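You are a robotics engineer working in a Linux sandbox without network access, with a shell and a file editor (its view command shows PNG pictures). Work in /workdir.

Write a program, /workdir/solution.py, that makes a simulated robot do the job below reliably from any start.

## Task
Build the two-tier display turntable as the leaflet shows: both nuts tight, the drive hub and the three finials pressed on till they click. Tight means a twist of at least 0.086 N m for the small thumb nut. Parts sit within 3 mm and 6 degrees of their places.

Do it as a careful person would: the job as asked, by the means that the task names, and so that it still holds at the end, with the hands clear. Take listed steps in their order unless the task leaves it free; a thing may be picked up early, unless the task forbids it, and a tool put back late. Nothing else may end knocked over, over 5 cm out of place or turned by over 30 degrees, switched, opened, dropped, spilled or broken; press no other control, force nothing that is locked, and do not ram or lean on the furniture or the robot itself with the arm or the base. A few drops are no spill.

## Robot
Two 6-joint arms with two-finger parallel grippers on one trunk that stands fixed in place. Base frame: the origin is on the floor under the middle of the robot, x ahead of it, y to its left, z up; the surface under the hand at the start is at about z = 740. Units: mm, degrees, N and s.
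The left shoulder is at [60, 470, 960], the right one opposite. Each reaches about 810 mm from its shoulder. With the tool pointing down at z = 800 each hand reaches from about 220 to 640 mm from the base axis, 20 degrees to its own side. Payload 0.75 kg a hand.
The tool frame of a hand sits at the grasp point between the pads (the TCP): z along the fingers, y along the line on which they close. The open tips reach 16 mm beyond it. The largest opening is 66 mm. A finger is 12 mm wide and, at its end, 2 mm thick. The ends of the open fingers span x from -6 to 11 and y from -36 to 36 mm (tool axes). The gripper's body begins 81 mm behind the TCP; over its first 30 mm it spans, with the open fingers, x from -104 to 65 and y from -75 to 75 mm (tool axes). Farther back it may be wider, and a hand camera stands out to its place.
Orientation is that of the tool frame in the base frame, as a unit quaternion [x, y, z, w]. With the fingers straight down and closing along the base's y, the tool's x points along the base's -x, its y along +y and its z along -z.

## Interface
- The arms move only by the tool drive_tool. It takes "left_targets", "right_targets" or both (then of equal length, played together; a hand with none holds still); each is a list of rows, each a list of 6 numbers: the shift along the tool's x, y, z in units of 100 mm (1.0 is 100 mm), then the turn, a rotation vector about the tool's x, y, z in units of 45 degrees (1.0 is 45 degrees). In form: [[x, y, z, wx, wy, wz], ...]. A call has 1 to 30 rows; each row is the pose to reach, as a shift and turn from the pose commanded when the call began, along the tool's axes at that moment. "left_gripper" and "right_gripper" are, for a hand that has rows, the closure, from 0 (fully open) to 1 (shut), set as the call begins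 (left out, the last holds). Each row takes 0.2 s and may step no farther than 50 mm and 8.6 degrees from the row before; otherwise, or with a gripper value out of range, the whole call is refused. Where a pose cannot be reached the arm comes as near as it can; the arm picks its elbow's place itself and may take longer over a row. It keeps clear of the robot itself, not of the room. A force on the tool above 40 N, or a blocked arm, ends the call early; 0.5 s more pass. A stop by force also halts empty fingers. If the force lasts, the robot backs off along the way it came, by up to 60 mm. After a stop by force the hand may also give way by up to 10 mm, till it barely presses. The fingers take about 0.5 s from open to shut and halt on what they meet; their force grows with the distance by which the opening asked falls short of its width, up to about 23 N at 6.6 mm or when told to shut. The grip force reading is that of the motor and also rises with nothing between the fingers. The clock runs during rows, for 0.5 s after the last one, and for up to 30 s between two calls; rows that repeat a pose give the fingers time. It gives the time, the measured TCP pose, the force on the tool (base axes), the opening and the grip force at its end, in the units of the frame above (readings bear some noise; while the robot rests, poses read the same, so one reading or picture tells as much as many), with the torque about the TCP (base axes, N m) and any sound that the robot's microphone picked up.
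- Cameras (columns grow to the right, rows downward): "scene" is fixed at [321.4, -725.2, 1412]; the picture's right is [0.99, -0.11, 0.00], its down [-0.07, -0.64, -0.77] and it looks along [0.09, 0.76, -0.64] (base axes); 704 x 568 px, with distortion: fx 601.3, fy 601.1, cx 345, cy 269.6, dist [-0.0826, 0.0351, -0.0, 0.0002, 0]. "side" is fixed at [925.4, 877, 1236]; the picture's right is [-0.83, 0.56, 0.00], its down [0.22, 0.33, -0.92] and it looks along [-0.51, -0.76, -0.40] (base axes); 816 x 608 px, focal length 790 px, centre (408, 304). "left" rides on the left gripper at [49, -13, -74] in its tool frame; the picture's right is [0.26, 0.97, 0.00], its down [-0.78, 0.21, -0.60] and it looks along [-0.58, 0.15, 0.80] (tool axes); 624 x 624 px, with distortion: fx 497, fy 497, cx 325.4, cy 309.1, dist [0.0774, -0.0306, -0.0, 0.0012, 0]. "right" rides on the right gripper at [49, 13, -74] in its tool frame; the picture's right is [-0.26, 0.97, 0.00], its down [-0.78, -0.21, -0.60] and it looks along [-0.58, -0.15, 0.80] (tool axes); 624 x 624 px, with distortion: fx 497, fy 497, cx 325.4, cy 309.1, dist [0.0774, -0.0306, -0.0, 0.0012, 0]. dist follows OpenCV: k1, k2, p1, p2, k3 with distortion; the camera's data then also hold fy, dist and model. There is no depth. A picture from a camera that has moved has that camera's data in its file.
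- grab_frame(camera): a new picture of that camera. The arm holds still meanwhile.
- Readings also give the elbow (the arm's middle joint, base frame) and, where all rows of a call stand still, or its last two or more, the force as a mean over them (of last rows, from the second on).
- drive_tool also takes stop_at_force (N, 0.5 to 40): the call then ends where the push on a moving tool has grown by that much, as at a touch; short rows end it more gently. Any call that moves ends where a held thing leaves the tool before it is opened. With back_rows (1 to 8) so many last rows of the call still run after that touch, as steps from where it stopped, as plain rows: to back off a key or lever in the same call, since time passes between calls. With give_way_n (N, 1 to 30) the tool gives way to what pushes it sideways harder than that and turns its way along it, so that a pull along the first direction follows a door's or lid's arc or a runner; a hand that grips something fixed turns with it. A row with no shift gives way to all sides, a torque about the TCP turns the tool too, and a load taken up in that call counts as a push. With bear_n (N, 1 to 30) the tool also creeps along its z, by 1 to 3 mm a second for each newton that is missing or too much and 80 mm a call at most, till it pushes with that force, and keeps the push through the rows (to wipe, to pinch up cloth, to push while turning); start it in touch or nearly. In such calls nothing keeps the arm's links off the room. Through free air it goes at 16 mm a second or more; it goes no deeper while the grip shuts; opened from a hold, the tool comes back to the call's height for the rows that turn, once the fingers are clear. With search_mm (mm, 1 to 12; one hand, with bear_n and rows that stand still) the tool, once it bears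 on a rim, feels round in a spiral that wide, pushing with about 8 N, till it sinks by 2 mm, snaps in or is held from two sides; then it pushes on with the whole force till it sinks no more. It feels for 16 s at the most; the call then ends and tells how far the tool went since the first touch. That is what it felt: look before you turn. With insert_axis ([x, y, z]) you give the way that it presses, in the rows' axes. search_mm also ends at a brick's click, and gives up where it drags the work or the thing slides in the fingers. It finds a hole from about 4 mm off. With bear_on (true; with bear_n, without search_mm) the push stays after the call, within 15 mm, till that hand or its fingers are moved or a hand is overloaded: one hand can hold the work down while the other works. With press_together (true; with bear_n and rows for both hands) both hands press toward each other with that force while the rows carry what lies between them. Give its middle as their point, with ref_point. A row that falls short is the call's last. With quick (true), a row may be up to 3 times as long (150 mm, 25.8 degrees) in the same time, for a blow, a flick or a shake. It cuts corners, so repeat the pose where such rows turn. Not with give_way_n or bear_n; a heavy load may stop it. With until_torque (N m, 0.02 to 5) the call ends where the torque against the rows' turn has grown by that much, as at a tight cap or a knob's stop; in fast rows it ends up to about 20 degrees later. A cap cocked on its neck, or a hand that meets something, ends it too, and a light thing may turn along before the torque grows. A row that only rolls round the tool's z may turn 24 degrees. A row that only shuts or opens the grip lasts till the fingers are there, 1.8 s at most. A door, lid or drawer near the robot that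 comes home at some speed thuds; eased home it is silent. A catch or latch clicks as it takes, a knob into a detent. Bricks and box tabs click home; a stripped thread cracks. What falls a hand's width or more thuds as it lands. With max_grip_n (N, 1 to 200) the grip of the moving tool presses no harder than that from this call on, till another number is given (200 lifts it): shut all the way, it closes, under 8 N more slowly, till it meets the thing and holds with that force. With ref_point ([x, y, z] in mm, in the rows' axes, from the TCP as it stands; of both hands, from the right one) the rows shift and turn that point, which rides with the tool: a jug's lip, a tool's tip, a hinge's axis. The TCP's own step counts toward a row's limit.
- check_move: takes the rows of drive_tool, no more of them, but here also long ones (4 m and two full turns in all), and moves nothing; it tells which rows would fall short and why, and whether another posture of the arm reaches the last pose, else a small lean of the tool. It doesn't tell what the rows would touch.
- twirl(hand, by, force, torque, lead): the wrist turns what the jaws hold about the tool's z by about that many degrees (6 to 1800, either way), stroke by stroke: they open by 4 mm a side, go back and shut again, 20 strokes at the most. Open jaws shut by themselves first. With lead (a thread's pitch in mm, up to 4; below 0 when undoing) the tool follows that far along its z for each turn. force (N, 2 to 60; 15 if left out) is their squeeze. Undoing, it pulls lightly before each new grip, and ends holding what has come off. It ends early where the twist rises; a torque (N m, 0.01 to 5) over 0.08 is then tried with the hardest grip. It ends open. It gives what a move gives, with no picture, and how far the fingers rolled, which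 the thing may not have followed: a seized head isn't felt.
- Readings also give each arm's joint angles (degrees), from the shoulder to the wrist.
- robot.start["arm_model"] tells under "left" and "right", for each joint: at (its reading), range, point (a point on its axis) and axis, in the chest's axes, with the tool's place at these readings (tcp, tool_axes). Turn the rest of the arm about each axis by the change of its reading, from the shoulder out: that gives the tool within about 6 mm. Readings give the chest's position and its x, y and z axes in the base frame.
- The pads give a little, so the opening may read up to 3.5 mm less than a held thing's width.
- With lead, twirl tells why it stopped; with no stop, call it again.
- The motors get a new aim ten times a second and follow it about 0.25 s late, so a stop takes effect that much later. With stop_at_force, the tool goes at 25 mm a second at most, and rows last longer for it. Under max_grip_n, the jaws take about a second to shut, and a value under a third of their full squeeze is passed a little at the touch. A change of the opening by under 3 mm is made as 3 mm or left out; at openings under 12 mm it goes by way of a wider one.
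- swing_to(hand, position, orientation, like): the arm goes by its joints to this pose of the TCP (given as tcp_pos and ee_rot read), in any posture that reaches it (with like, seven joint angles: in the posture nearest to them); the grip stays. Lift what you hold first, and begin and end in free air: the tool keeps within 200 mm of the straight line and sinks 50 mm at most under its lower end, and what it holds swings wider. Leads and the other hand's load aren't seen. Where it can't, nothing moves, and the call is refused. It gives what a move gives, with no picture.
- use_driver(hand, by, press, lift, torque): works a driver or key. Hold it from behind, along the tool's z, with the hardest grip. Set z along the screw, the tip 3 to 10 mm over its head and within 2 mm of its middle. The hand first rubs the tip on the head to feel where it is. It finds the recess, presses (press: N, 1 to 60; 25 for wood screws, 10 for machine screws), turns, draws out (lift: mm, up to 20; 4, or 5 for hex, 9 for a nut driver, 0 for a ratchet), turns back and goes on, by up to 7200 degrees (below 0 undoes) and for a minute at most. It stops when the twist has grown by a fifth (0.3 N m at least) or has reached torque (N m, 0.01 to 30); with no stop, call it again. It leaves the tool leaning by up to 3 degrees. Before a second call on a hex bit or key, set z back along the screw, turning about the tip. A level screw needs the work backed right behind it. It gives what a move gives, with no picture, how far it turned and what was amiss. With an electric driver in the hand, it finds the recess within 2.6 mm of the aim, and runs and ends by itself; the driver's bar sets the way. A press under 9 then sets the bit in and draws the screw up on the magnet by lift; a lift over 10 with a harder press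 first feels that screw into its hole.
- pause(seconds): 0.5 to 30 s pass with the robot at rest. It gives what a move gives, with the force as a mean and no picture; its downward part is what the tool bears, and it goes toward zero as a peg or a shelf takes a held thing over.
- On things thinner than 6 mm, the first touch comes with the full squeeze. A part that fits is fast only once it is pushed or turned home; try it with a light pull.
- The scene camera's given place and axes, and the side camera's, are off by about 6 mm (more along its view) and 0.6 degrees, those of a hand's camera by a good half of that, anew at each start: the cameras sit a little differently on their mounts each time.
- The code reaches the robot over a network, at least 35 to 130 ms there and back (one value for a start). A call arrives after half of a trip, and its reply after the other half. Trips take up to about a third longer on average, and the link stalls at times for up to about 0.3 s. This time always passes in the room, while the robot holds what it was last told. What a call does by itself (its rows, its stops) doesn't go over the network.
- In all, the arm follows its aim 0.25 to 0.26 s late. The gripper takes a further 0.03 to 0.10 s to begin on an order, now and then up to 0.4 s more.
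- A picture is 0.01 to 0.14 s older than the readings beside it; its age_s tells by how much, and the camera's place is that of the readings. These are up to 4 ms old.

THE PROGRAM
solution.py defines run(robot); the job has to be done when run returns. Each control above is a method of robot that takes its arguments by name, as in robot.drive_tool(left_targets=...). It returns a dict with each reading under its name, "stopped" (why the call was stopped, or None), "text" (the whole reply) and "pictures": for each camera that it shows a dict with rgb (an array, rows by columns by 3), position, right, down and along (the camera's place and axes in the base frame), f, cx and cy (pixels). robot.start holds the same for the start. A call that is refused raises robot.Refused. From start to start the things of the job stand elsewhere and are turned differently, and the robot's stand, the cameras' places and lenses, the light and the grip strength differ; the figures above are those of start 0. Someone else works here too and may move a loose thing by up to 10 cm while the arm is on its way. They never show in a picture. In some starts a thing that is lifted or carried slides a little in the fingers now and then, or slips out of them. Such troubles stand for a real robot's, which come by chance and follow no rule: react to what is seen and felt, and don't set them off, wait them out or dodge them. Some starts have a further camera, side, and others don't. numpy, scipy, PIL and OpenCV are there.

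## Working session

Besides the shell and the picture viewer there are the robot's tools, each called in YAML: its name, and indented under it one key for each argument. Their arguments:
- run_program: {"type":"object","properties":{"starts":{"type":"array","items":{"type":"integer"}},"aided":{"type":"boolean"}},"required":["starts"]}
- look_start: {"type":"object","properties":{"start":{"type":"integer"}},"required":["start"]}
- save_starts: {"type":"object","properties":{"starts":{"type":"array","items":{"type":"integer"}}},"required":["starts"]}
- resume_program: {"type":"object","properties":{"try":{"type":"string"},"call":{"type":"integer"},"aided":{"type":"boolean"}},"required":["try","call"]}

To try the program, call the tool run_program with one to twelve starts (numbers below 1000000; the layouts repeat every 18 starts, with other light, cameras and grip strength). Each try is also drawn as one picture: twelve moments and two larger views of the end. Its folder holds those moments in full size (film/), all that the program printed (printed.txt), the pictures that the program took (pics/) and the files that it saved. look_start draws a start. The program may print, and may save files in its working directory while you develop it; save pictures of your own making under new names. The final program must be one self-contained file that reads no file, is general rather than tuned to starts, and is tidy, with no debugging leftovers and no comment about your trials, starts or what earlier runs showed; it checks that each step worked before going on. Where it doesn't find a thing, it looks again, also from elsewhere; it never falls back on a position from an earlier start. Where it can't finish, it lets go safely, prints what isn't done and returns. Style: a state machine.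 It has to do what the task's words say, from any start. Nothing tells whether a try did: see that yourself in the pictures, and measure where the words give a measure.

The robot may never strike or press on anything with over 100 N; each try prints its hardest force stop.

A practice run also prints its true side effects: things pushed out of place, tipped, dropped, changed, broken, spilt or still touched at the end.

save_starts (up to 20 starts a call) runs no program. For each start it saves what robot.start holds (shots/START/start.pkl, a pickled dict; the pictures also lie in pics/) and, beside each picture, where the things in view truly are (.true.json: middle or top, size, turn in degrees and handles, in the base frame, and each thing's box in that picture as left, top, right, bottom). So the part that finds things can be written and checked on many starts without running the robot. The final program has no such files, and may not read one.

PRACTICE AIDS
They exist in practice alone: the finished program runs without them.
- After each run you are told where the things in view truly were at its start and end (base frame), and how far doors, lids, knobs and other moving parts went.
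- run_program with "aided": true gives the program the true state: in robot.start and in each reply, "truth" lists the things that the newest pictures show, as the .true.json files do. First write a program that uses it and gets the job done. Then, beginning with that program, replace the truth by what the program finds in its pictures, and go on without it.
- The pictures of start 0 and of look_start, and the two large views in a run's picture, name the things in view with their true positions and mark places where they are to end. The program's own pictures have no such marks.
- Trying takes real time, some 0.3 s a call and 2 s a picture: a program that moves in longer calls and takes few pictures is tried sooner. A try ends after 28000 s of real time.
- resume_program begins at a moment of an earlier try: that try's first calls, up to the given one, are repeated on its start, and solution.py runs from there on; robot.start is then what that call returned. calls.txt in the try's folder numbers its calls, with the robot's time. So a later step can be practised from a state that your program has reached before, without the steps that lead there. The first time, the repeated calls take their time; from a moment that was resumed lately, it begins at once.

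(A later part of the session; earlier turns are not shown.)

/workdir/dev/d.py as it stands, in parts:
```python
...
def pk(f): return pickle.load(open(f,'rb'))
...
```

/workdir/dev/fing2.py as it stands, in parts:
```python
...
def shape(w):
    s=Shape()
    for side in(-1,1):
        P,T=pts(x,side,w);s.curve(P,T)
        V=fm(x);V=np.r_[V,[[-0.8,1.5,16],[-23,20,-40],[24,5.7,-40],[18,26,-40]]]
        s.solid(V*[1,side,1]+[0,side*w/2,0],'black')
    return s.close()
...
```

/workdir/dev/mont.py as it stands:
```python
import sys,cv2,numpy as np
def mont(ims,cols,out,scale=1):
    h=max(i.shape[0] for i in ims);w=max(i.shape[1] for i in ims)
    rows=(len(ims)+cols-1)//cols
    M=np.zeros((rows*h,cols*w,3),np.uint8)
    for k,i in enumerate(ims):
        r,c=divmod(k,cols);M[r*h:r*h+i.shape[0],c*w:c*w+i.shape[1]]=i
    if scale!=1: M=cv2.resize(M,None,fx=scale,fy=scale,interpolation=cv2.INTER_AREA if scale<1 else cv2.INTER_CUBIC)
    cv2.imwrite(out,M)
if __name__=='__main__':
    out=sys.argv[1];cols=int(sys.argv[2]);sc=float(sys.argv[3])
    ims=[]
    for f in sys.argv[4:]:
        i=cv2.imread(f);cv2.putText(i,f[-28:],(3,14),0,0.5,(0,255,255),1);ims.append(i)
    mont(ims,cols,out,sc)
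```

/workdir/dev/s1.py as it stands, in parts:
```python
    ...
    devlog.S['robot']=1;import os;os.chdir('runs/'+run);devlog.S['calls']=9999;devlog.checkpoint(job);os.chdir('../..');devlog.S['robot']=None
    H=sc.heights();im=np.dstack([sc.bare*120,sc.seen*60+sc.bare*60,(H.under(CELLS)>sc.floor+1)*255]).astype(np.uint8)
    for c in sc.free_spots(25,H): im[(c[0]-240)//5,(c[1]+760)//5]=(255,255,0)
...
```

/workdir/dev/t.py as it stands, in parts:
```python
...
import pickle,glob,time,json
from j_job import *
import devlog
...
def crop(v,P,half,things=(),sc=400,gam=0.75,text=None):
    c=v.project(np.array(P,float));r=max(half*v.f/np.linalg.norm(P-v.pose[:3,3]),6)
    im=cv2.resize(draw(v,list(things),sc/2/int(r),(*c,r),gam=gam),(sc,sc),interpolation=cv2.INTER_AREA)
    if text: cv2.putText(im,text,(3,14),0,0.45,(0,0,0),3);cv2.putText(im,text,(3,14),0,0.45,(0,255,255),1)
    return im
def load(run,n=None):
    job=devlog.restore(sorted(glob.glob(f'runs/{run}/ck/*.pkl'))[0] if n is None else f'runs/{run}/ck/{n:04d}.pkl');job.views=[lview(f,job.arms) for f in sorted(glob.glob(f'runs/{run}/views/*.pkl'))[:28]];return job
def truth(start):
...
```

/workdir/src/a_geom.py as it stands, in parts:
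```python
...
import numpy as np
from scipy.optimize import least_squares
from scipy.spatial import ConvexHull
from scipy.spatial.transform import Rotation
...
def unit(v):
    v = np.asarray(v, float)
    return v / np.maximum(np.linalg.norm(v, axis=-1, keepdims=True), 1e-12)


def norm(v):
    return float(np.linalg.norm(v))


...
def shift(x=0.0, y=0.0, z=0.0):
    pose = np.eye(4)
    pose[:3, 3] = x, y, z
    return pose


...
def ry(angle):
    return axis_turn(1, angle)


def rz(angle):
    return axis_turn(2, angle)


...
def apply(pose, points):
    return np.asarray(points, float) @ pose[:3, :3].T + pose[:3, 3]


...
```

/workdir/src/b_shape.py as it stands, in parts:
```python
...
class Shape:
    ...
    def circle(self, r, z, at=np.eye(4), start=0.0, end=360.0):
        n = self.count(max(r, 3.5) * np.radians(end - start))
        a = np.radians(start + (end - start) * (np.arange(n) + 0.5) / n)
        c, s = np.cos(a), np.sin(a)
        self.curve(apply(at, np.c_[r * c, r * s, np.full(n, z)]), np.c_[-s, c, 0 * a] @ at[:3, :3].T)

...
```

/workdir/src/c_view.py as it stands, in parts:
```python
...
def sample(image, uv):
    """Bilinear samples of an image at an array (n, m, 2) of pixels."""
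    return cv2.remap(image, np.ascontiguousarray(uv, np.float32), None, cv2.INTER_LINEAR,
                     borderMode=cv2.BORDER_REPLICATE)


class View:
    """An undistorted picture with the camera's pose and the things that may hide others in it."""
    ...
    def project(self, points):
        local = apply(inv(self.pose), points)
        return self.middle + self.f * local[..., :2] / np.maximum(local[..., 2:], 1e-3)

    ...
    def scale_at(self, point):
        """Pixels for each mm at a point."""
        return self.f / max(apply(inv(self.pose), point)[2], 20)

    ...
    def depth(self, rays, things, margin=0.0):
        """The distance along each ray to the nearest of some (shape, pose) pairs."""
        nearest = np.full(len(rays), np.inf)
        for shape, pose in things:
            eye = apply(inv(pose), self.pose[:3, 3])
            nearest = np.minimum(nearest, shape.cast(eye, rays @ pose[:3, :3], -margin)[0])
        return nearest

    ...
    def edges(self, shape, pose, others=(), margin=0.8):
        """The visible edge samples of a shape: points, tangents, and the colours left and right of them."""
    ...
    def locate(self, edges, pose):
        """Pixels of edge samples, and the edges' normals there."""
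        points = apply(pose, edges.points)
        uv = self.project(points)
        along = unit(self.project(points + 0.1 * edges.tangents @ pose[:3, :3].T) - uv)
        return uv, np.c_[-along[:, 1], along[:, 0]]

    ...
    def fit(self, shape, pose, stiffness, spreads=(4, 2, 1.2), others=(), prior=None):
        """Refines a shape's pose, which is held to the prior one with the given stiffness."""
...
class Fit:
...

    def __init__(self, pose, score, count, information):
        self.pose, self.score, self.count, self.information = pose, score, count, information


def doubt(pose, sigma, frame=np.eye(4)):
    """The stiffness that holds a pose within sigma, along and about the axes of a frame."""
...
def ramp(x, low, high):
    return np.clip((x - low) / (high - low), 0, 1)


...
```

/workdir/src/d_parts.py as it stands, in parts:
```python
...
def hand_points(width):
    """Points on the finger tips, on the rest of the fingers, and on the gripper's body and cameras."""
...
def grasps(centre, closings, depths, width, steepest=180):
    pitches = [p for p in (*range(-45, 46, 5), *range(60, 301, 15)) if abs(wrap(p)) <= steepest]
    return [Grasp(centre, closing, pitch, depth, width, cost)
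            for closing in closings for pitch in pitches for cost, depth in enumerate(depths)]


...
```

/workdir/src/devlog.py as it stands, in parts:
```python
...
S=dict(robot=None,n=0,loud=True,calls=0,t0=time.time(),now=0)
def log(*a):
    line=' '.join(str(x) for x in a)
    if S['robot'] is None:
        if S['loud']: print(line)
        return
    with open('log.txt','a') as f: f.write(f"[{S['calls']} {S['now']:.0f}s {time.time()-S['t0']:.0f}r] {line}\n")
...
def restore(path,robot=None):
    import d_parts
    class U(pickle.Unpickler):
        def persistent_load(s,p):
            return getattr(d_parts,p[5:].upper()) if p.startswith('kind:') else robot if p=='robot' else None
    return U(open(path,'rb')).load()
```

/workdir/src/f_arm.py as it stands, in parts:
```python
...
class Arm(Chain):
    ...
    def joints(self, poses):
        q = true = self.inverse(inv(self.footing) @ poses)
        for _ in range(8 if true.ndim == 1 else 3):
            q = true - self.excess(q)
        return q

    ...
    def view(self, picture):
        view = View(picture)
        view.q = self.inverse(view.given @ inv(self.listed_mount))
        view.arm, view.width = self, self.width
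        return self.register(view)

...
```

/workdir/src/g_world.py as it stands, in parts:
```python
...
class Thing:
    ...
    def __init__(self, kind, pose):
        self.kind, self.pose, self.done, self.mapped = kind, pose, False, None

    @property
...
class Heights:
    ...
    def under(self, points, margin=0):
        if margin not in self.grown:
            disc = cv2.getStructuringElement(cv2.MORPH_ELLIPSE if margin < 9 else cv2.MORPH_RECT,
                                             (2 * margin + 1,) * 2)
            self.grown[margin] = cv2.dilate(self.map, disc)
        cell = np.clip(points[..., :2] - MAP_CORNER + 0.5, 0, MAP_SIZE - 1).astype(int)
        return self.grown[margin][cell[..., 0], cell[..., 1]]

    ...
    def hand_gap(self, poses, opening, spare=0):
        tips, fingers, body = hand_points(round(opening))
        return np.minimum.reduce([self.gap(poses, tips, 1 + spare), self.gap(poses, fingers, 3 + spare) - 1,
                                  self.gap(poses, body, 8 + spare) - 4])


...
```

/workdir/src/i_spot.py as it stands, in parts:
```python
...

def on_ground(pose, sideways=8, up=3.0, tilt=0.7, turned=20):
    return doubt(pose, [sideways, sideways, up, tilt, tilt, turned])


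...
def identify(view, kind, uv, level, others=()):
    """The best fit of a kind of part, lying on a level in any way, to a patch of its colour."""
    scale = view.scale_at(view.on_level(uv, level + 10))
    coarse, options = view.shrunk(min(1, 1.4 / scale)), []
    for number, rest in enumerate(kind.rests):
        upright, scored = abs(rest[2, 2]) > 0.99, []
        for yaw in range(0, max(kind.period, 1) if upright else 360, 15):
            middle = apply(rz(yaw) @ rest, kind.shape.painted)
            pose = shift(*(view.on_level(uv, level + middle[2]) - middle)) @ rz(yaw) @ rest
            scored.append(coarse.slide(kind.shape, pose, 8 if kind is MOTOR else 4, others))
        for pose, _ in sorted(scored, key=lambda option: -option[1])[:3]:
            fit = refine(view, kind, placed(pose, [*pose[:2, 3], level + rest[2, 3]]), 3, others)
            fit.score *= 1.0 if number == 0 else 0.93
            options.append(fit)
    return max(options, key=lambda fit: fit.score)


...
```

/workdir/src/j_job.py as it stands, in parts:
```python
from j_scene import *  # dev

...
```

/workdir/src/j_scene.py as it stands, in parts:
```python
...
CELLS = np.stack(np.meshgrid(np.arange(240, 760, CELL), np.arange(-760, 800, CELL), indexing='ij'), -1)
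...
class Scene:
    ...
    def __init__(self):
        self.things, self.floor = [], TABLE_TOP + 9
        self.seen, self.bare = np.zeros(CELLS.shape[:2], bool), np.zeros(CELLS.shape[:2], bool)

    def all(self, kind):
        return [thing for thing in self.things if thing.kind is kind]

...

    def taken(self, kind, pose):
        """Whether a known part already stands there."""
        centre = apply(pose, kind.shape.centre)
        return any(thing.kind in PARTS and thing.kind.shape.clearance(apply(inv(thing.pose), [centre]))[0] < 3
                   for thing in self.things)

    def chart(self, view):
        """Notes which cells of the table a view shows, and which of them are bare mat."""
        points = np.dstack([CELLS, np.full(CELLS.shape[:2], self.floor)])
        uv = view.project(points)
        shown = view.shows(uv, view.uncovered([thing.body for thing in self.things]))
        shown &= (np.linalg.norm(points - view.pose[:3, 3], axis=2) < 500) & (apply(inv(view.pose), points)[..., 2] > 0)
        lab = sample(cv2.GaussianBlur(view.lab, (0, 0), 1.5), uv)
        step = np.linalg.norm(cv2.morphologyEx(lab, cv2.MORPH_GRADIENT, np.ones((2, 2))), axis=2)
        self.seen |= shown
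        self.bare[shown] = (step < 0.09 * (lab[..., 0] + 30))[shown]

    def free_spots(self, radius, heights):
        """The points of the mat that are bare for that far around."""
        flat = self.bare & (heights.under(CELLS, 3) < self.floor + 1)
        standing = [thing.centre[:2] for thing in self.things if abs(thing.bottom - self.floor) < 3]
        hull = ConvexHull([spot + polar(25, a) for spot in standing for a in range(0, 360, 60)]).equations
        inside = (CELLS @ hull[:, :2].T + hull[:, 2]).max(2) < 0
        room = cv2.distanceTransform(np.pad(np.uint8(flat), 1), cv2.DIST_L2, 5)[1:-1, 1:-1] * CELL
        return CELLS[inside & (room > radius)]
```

View /workdir/dev/v/a.png

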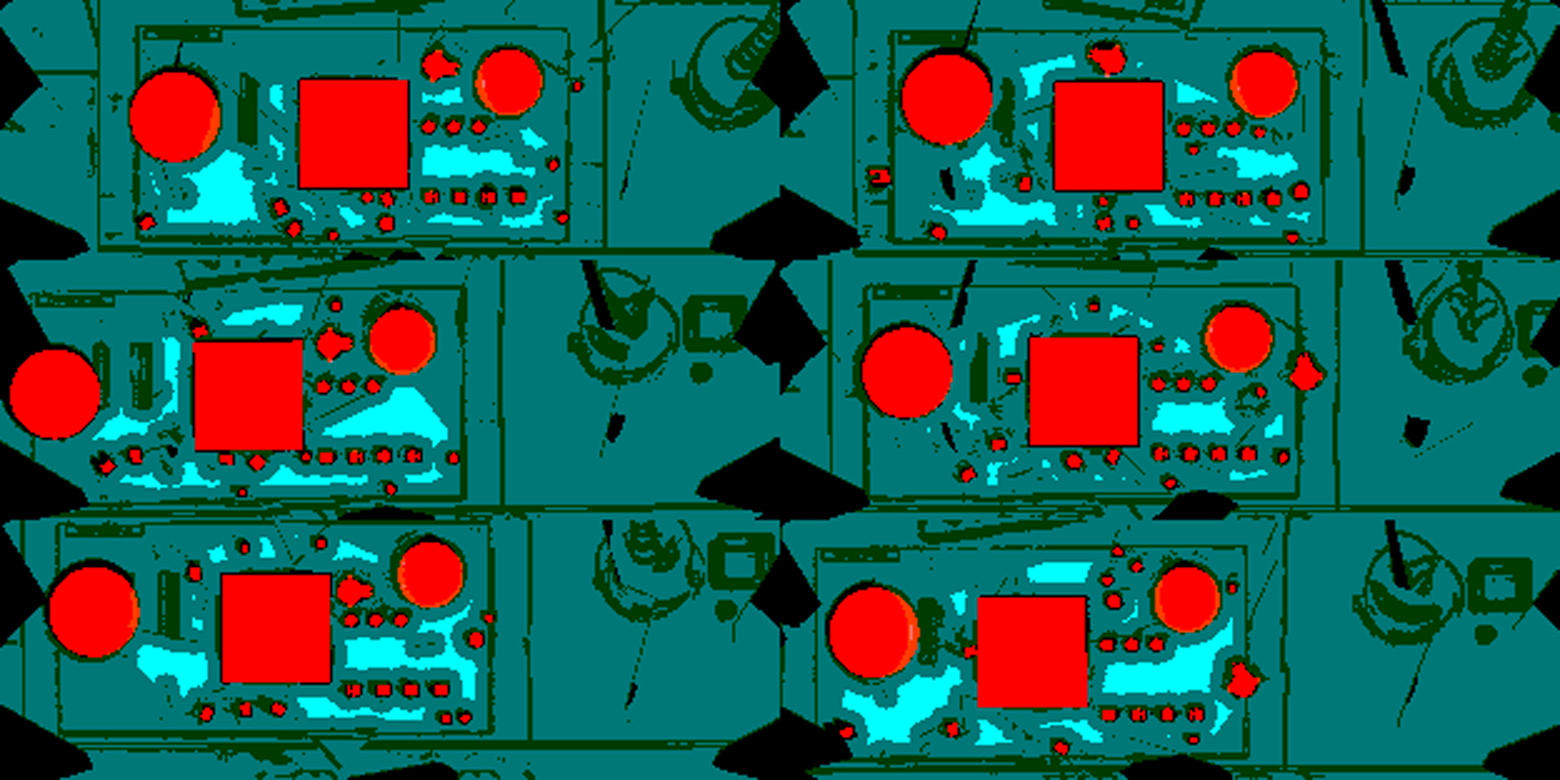

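```bash
cd /workdir; export OMP_NUM_THREADS=1 OPENBLAS_NUM_THREADS=1; python - <<'E'
def sub(f,a,b,n=1):
    s=open(f).read();assert a in s,(f,a);open(f,'w').write(s.replace(a,b) if n==0 else s.replace(a,b,n))
f='src/i_spot.py'
sub(f,'''def on_ground(''','''def explained(view, kind, pose, others=()):
    """The share of the picture's edges within a part's outline that are the part's own."""
    centre = apply(pose, kind.shape.centre)
    span = np.arange(-1, 1, 1 / 24) * (kind.shape.radius + 1) * view.scale_at(centre)
    uv = view.project(centre) + np.stack(np.meshgrid(span, span), -1)
    change = sum((sample(view.lab, uv + step) - sample(view.lab, uv - step))**2 for step in np.eye(2)).sum(2).ravel()
    change /= (sample(view.lab, uv)[..., 0].ravel() + 30)**2
    uv = uv.reshape(-1, 2)
    rays = view.rays(uv)
    distance = view.depth(rays, [(kind.shape, pose)], 0.7)
    inside = (distance < view.depth(rays, view.blockers + list(others), 1.5))
    own = view.locate(view.edges(kind.shape, pose, others), pose)[0]
    if not len(own) or not inside.any():
        return 0.0
    weight = (change / (change + 0.08**2))[inside]**2
    return float(weight @ np.exp(-0.5 * (KDTree(own).query(uv[inside])[0] / 2)**2) / weight.sum())


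def on_ground(''')
sub(f,'''            fit.score *= 1.0 if number == 0 else 0.93
            options.append(fit)
    return max(options, key=lambda fit: fit.score)''','''            fit.rank = fit.score * explained(coarse, kind, fit.pose, others) * (1.0 if number == 0 else 0.9)
            options.append(fit)
    return max(options, key=lambda fit: fit.rank)''')
sub('src/a_geom.py','import ConvexHull','import ConvexHull, KDTree')
sub('src/a_geom.py','import least_squares','import least_squares, linear_sum_assignment')
sub('src/c_view.py','pose, score, count, information\n\n\ndef doubt','pose, score, count, information\n        self.rank = score\n\n\ndef doubt')
f='src/j_scene.py'
sub(f,"self.seen, self.bare = np.zeros(CELLS.shape[:2], bool), np.zeros(CELLS.shape[:2], bool)","self.seen, self.bare = np.zeros(CELLS.shape[:2], bool), np.zeros(CELLS.shape[:2])")
sub(f,"self.bare[shown] = (step < 0.09 * (lab[..., 0] + 30))[shown]","self.bare[shown] = 0.6 * self.bare[shown] + np.where(step < 0.09 * (lab[..., 0] + 30), 1, -1)[shown]")
sub(f,"flat = self.bare &","flat = (self.bare > 0) &")
sub(f,"for thing in self.things]))\n        shown","for thing in self.things], 9))\n        shown")
sub('dev/s1.py',"[sc.bare*120,sc.seen*60+sc.bare*60,","[(sc.bare>0)*120,sc.seen*60+(sc.bare>0)*60,")
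E
cat > src/k_plan.py <<'E'
from j_scene import *  # dev

# ---------------------------------------------------------------------------
# Planning: which part goes where, by which arm, and whether it is set down on the way
# ---------------------------------------------------------------------------

STEPS = [(MOTOR, BASE, [shift(0, MOTOR_AT, 0.5)]),
         (NUT, BASE, [shift(side * STUD_SPAN, MOTOR_AT, 19.5) for side in (-1, 1)]),
         (HUB, MOTOR, [shift(0, -MOTOR_AT, 23.5)]),
         (BRACKET, BASE, [rz(45 + 90 * k) @ shift(SOCKET_RADIUS) for k in range(4)]),
         (ROLLER, BRACKET, [shift(z=29.9) @ ry(90)]),
         (PLATTER, BASE, [shift(z=41.9)]),
         (PILLAR, PLATTER, [rz(120 * k) @ shift(PILLAR_RADIUS, 0, 6) for k in range(3)]),
         (TIER, PLATTER, [shift(z=69.4)]),
         (FINIAL, TIER, [rz(120 * k) @ shift(PILLAR_RADIUS, 0, 4.9) for k in range(3)])]
HOVER, RELAY_COST, STEEPEST = 42.0, 9.0, 52.0


class Slot:
    """A place for a part, fixed to a parent thing (or None: on the mat); final ones belong to the build."""

    def __init__(self, kind, parent, offset, final=True):
        self.kind, self.parent, self.offset, self.final = kind, parent, offset, final

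    @property
    def pose(self):
        return self.offset if self.parent is None else self.parent.pose @ self.offset


class Transfer:
    """One pick and place: the part, the arm, the grasp, the tool's pose at the pick, and the slot."""

    def __init__(self, thing, arm, grasp, tool, slot):
        self.thing, self.arm, self.grasp, self.tool, self.slot = thing, arm, grasp, tool, slot


def tilt_of(poses):
    return np.degrees(np.arccos(np.clip(-poses[..., 2, 2], -1, 1)))


def posture_costs(arm, tools, openings, heights, rise=30.0):
    """How awkward it is for an arm to work at each of some tool poses; inf where it can't."""
    costs, tilt = np.full(len(tools), np.inf), tilt_of(tools)
    wrist = tools[:, :3, 3] - WRIST_TO_TCP * tools[:, :3, 2] - arm.shoulder
    index = np.flatnonzero((tilt < STEEPEST) & (np.linalg.norm(wrist, axis=1) < UPPER_ARM + FOREARM + 15))
    if not len(index):
        return costs
    q = arm.joints(tools[index])
    room = np.minimum(np.minimum(q - JOINT_LOW, JOINT_HIGH - q).min(1), arm.room(shift(z=rise) @ tools[index]))
    costs[index] = np.where(room > 0, (tilt[index] / 20)**2 + 3 * ramp(q[:, 2], 62, 31)**2 + 3 * ramp(room, 10, 0)
                            + (q[:, 3] / 60)**2 + (q[:, 5] / 170)**2, np.inf)
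    for opening in np.unique(openings):
        index = np.flatnonzero(np.isfinite(costs) & (openings == opening))
        if len(index):
            gap = np.minimum.reduce([heights.hand_gap(tools[index] @ shift(z=-back), opening) for back in (0, 12, 25)])
            roomy = heights.hand_gap(tools[index], opening + 4, 2) > 0
            costs[index] += np.where(gap > 0.4, 2 * ramp(gap, 3, 0.4) + 2 * ~roomy, np.inf)
    return costs


def grasp_table(arms, kind, pose, heights, turning=False):
    """For each arm and grasp, the cost and the tool pose of holding a part at a pose in the best way."""
    holds = np.array([grasp.pose for grasp in kind.grasps])
    tools = pose @ kind.symmetries[:, None] @ holds
    openings = np.tile([round(grasp.width + 6) for grasp in kind.grasps], len(tools))
    costs = np.array([posture_costs(arm, tools.reshape(-1, 4, 4), openings, heights) for arm in arms])
    costs = costs.reshape(len(arms), *tools.shape[:2]) + turning * tilt_of(tools)
    return costs.min(1) + [0.7 * grasp.cost for grasp in kind.grasps], tools[costs.argmin(1), np.arange(len(holds))]


def relay_slots(scene, arms, thing, heights):
    """Places where a part can be set down to be taken anew."""
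    kind, slots = thing.kind, []
    if kind in SEATS:
        seat, inside = SEATS[kind]
        empty = [fixture for fixture in scene.all(seat) if not scene.taken(kind, fixture.pose @ inside, thing)]
        return [Slot(kind, fixture, inside, False) for fixture in empty]
    radius = np.linalg.norm(kind.shape.corners[:, :2], axis=1).max()
    spots = scene.free_spots(min(radius + 12, 0.6 * radius + 18), heights)
    spots = spots[heights.under(spots, int(radius) + 5) < scene.floor + 1]
    far = np.array([np.linalg.norm(spots - arm.shoulder[:2], axis=1) for arm in arms])
    for rating in (far.max(0), np.abs(far - 450).min(0)) * 4:
        if len(spots) and np.isfinite(rating.min()):
            spot = spots[rating.argmin()]
            rating[np.linalg.norm(spots - spot, axis=1) < 45] = np.inf
            slots += [Slot(kind, None, shift(*spot, scene.floor) @ rz(yaw) @ kind.rests[0], False)
                      for yaw in range(0, max(kind.period, 1), 20)]
    return slots


def plan(scene, arms, things, slots):
    """The next transfer for some like parts and their open slots, or None. Hard slots come first."""
    kind, heights = things[0].kind, [scene.heights(thing) for thing in things]
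    picks = [grasp_table(arms, kind, thing.pose, around) for thing, around in zip(things, heights)]
    picks = [(costs + thing.failures(arms), tools) for thing, (costs, tools) in zip(things, picks)]
    around = heights[0] if len(things) == 1 else scene.heights()
    places = [grasp_table(arms, kind, slot.pose, around, kind is NUT)[0] for slot in slots]
    direct = np.array([[(pick + place).min() for place in places] for pick, _ in picks])
    least = np.array([[pick.min() + place.min() + RELAY_COST for place in places] for pick, _ in picks])
    pairs = list(zip(*linear_sum_assignment(np.minimum(np.minimum(direct, least + 5), 1e3))))

    def transfer(i, place, slot):
        a, g = np.unravel_index((picks[i][0] + place).argmin(), place.shape)
        log('plan', kind.name, things[i].centre.round(), arms[a].side, 'to', slot.pose[:3, 3].round(), slot.final,  # dev
            'costs', round(picks[i][0][a, g], 1), round(place[a, g], 1), 'tilt', round(tilt_of(picks[i][1][a, g])))  # dev
        return Transfer(things[i], arms[a], kind.grasps[g], picks[i][1][a, g], slot)

    easy = [(i, j) for i, j in pairs if direct[i, j] < least[i, j] + 3]
    if easy:
        i, j = max(easy, key=lambda pair: places[pair[1]].min())
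        return transfer(i, places[j], slots[j])
    for i, j in sorted(pairs, key=lambda pair: least[pair]):
        relays = relay_slots(scene, arms, things[i], heights[i])
        tables = [grasp_table(arms, kind, slot.pose, heights[i])[0] for slot in relays]
        onward = [(table + places[j]).min() + RELAY_COST for table in tables]
        if tables:
            best = np.min([table + rest for table, rest in zip(tables, onward)], axis=0)
            onward = [min(rest, (table + best).min() + RELAY_COST) for table, rest in zip(tables, onward)]
        options = [(places[j], slots[j])] + [(t + rest, slot) for t, rest, slot in zip(tables, onward, relays)]
        place, slot = min(options, key=lambda option: (picks[i][0] + option[0]).min())
        if np.isfinite((picks[i][0] + place).min()):
            return transfer(i, place, slot)
    return None
E
python - <<'E'
def sub(f,a,b,n=1):
    s=open(f).read();assert a in s,(f,a);open(f,'w').write(s.replace(a,b) if n==0 else s.replace(a,b,n))
sub('src/j_scene.py','''    def taken(self, kind, pose):''','''    def taken(self, kind, pose, without=None):''')
sub('src/j_scene.py','''                   for thing in self.things)

    def chart''','''                   for thing in self.things if thing is not without)

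    def chart''')
sub('src/g_world.py','''        self.kind, self.pose, self.done, self.mapped = kind, pose, False, None
''','''        self.kind, self.pose, self.slot, self.mapped = kind, pose, None, None
        self.failed = []

    def failures(self, arms):
        """For each arm and grasp, a cost for like grasps that have failed."""
        holds = np.array([grasp.pose for grasp in self.kind.grasps])
        costs = np.zeros((len(arms), len(holds)))
        for side, hold in self.failed:
            costs[[arm.side for arm in arms].index(side)] += 1 + 4 * (np.abs(holds - hold)[:, :3, :3].max((1, 2)) < 0.2)
        return costs
''')
E
mv src/j_job.py src/m_job.py; sed -i 's/from j_scene import/from k_plan import/' src/m_job.py; sed -i 's/from j_job import/from m_job import/' dev/t.py; sed -i 's/j_job/m_job/g' dev/head.py dev/sol_dev.py solution.py; echo "from m_job import *" > src/j_job.py
cat > dev/p1.py <<'E'
from t import *
for run in sys.argv[1:]:
    job=devlog.restore(sorted(glob.glob(f'runs/{run}/ck/*.pkl'))[-1]);sc=job.scene;t0=time.time();out=[];devlog.S['loud']=False
    for t in sc.things: t.failed=[];t.slot=None
    for kind,parent,offs in STEPS:
        slots=[Slot(kind,p,o) for p in sc.all(parent) for o in offs];n=0
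        while slots:
            th=[t for t in sc.all(kind) if t.slot is None];tr=plan(sc,job.arms,th,slots);n+=1
            if tr is None or n>10:
                out.append(f'{kind.name.upper()}-FAIL{[t.centre.round().tolist() for t in th]}{[s.pose[:3,3].round().tolist() for s in slots]}')
                for t,s in zip(th,slots): t.pose=s.pose;t.slot=s
                break
            c,T=grasp_table([tr.arm],kind,tr.slot.pose,sc.heights(tr.thing),kind is NUT);g=kind.grasps.index(tr.grasp)
            out.append(f"{kind.name[:3]}{'' if tr.slot.final else '*'}:{tr.arm.side[0]}{tilt_of(tr.tool):.0f}/{tr.arm.joints(tr.tool)[2]:.0f}>{tilt_of(T[0,g]):.0f}/{tr.arm.joints(T[0,g])[2]:.0f}")
            tr.thing.pose=tr.slot.pose
            if tr.slot.final: tr.thing.slot=tr.slot;slots.remove(tr.slot)
    print(run,round(time.time()-t0),' '.join(out))
E
python dev/s1.py 013_start{0,3,8,12,13,17} | grep hub; python dev/p1.py 013_start{0,3,8,12,13,17}
```

```text
{'motor': 180, 'nut': 72, 'hub': 576, 'bracket': 144, 'roller': 72, 'platter': 296, 'pillar': 36, 'tier': 264, 'finial': 72}
    [('hub', [310.0, 24.0, 762.0], 0), ('finial', [363.0, 62.0, 765.0], 0), ('finial', [427.0, -309.0, 765.0], 0), ('finial', [320.0, -328.0, 765.0], 180)]
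    [('hub', [374.0, -245.0, 755.0], 0), ('finial', [492.0, -162.0, 758.0], 0), ('finial', [310.0, 90.0, 758.0], 0), ('finial', [280.0, -228.0, 758.0], 180)]
    [('hub', [353.0, 283.0, 755.0], 0), ('finial', [666.0, 125.0, 757.0], 0), ('finial', [361.0, -111.0, 759.0], 0), ('finial', [299.0, 16.0, 759.0], 0)]
    [('hub', [354.0, 209.0, 756.0], 0), ('finial', [493.0, -164.0, 758.0], 0), ('finial', [362.0, -209.0, 758.0], 0), ('finial', [311.0, 17.0, 759.0], 0)]
    [('hub', [518.0, -156.0, 750.0], 180), ('finial', [710.0, 156.0, 758.0], 0), ('finial', [359.0, -96.0, 759.0], 0), ('finial', [360.0, -133.0, 755.0], 180)]
    [('hub', [594.0, 129.0, 757.0], 0), ('finial', [695.0, 122.0, 759.0], 0), ('finial', [636.0, 143.0, 758.0], 0), ('finial', [663.0, 83.0, 758.0], 0)]
013_start0 6 mot:r30/41>30/40 nut:l0/106>0/54 nut:r45/77>45/56 hub:l5/74>5/51 bra:l20/62>20/51 bra:l0/142>0/47 bra:l5/121>5/53 bra:l5/115>5/71 rol:r0/113>30/36 rol:r15/113>21/46 rol:l33/61>33/54 rol:l15/51>15/94 pla:l6/97>5/56 pil:l35/49>35/80 pil:r25/85>25/49 pil:r45/62>45/45 tie:r40/86>40/48 fin:r25/83>25/46 fin:l10/81>10/59 FINIAL-FAIL[[320.0, -328.0, 765.0]][[541.0, 90.0, 884.0]]
013_start3 12 mot*:l35/42>35/100 mot:l0/129>0/60 nut:l0/98>0/69 nut*:r10/58>10/58 nut:l0/68>0/48 hub*:r5/106>5/59 hub:l5/59>5/59 bra:l10/114>10/49 bra:l0/116>0/58 bra:l1/146>0/66 bra:l45/99>45/74 rol:l21/61>15/58 rol:r30/84>33/52 rol:l33/58>30/67 rol:l15/63>0/87 pla:l6/78>0/62 pil:l30/38>30/84 pil:r35/91>35/45 pil:l25/50>25/105 TIER-FAIL[[589.0, -170.0, 770.0]][[484.0, 140.0, 871.0]] fin:r35/64>35/46 fin:l5/87>5/69 FINIAL-FAIL[[280.0, -228.0, 758.0]][[536.0, 140.0, 876.0]]
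013_start8 6 mot:l20/55>20/107 nut:l0/135>0/80 nut:l0/103>0/96 hub:l5/115>5/85 bra:l0/125>0/108 bra:l4/125>5/62 bra:l5/62>5/87 bra:l1/130>0/97 rol:l0/81>0/97 rol:l15/52>0/81 rol:l0/64>0/107 rol:l0/95>0/69 pla:l0/85>0/89 pil:l0/58>0/71 pil:l5/52>5/103 pil:l15/53>15/103 tie:l45/47>45/63 fin:l35/43>35/107 fin:l5/65>5/91 fin:l25/50>25/111
013_start12 10 mot*:r15/92>15/59 mot:l10/56>10/57 nut*:l30/51>30/60 nut:l0/96>0/62 nut*:l30/48>30/91 nut:l0/58>0/80 hub:l5/107>5/68 bra:l5/99>5/55 bra:l5/136>5/91 bra:l0/122>0/68 bra:l0/87>0/78 rol:l21/57>15/70 rol:l0/68>0/79 rol:l15/59>0/69 rol:l33/54>30/61 pla:l4/88>0/74 pil:l30/38>30/92 pil:l15/53>15/87 pil:l25/52>25/111 TIER-FAIL[[599.0, -120.0, 771.0]][[493.0, 190.0, 873.0]] fin:l5/67>5/78 fin*:r5/59>5/52 fin:l5/54>5/59 fin*:r5/103>5/58 fin:l15/54>15/73
013_start13 10 MOTOR-FAIL[[614.0, 86.0, 767.0]][[541.0, 232.0, 761.0]] nut*:r0/53>0/64 nut:l0/59>0/56 nut*:l25/52>25/68 nut:l0/97>0/77 HUB-FAIL[[518.0, -156.0, 750.0]][[541.0, 246.0, 785.0]] bra:l10/61>10/57 bra:l5/125>5/86 bra:l0/111>0/59 bra:l0/120>0/77 rol:l15/52>15/65 rol:l21/43>15/72 rol:l0/53>0/59 rol:l0/73>0/91 pla:l4/70>0/69 pil:l35/51>35/92 pil:l15/52>15/97 pil:l25/54>25/96 TIER-FAIL[[648.0, -64.0, 771.0]][[541.0, 245.0, 872.0]] fin:l20/51>20/74 FINIAL-FAIL[[710.0, 156.0, 758.0], [360.0, -133.0, 755.0]][[515.0, 290.0, 877.0], [515.0, 200.0, 877.0]]
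013_start17 7 mot*:r10/91>10/54 mot:l10/50>10/82 nut:l0/52>0/76 nut*:r25/47>25/90 nut:l0/68>0/93 hub:l20/49>20/105 bra:l0/134>0/64 bra:l5/94>5/100 bra:l0/121>0/77 bra:l0/122>0/93 rol:l0/60>0/94 rol:l0/79>0/77 rol:l0/92>0/104 rol:l15/59>15/83 pla:l6/76>0/86 pil:l10/56>10/79 pil:l15/48>15/109 pil:l5/61>5/90 tie:l45/42>45/72 fin:l45/46>45/66 fin:l30/52>30/113 FINIAL-FAIL[[695.0, 122.0, 759.0]][[544.0, 293.0, 877.0]]
```

```bash
cd /workdir; export OMP_NUM_THREADS=1 OPENBLAS_NUM_THREADS=1; cat > dev/v5.py <<'E'
from t import *
ims=[]
for n in range(18):
    st=pk(f'shots/{n}/start.pkl')
    for cam,p in st['pictures'].items():
        if cam in('left','right'): continue
        v=View(p)
        for side in('left','right'):
            T=np.eye(4);T[:3,:3]=Rotation.from_quat(st[side+'_ee_rot']).as_matrix();T[:3,3]=st[side+'_tcp_pos']
            c=apply(T,[0,0,-70]);d=unit(c-v.pose[:3,3]);uv=v.project(c)
            if (uv>60).all() and (uv<v.size-60).all():
                im=crop(v,c,130,sc=450,gam=.5,text=f'{n} {cam} {side} {(T[:3,:3].T@d).round(1)}');r=130*v.f/norm(c-v.pose[:3,3])
                for q in (v.project(apply(T,hand_points(66)[2]))-uv)*225/r+225: cv2.circle(im,tuple(q.astype(int).tolist()),1,(0,255,0),-1)
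                q=(v.project(apply(T,[49,13*(1 if side=='right' else -1),-74]))-uv)*225/r+225;cv2.circle(im,tuple(q.astype(int).tolist()),4,(0,0,255),1)
                ims.append((abs((T[:3,:3].T@d)[1])+ .3*v.scale_at(c),im))
ims.sort(key=lambda x:-x[0]);mont([i for _,i in ims[:8]],4,'dev/v/a.png')
E
python dev/v5.py
```

```text
(no output)
```

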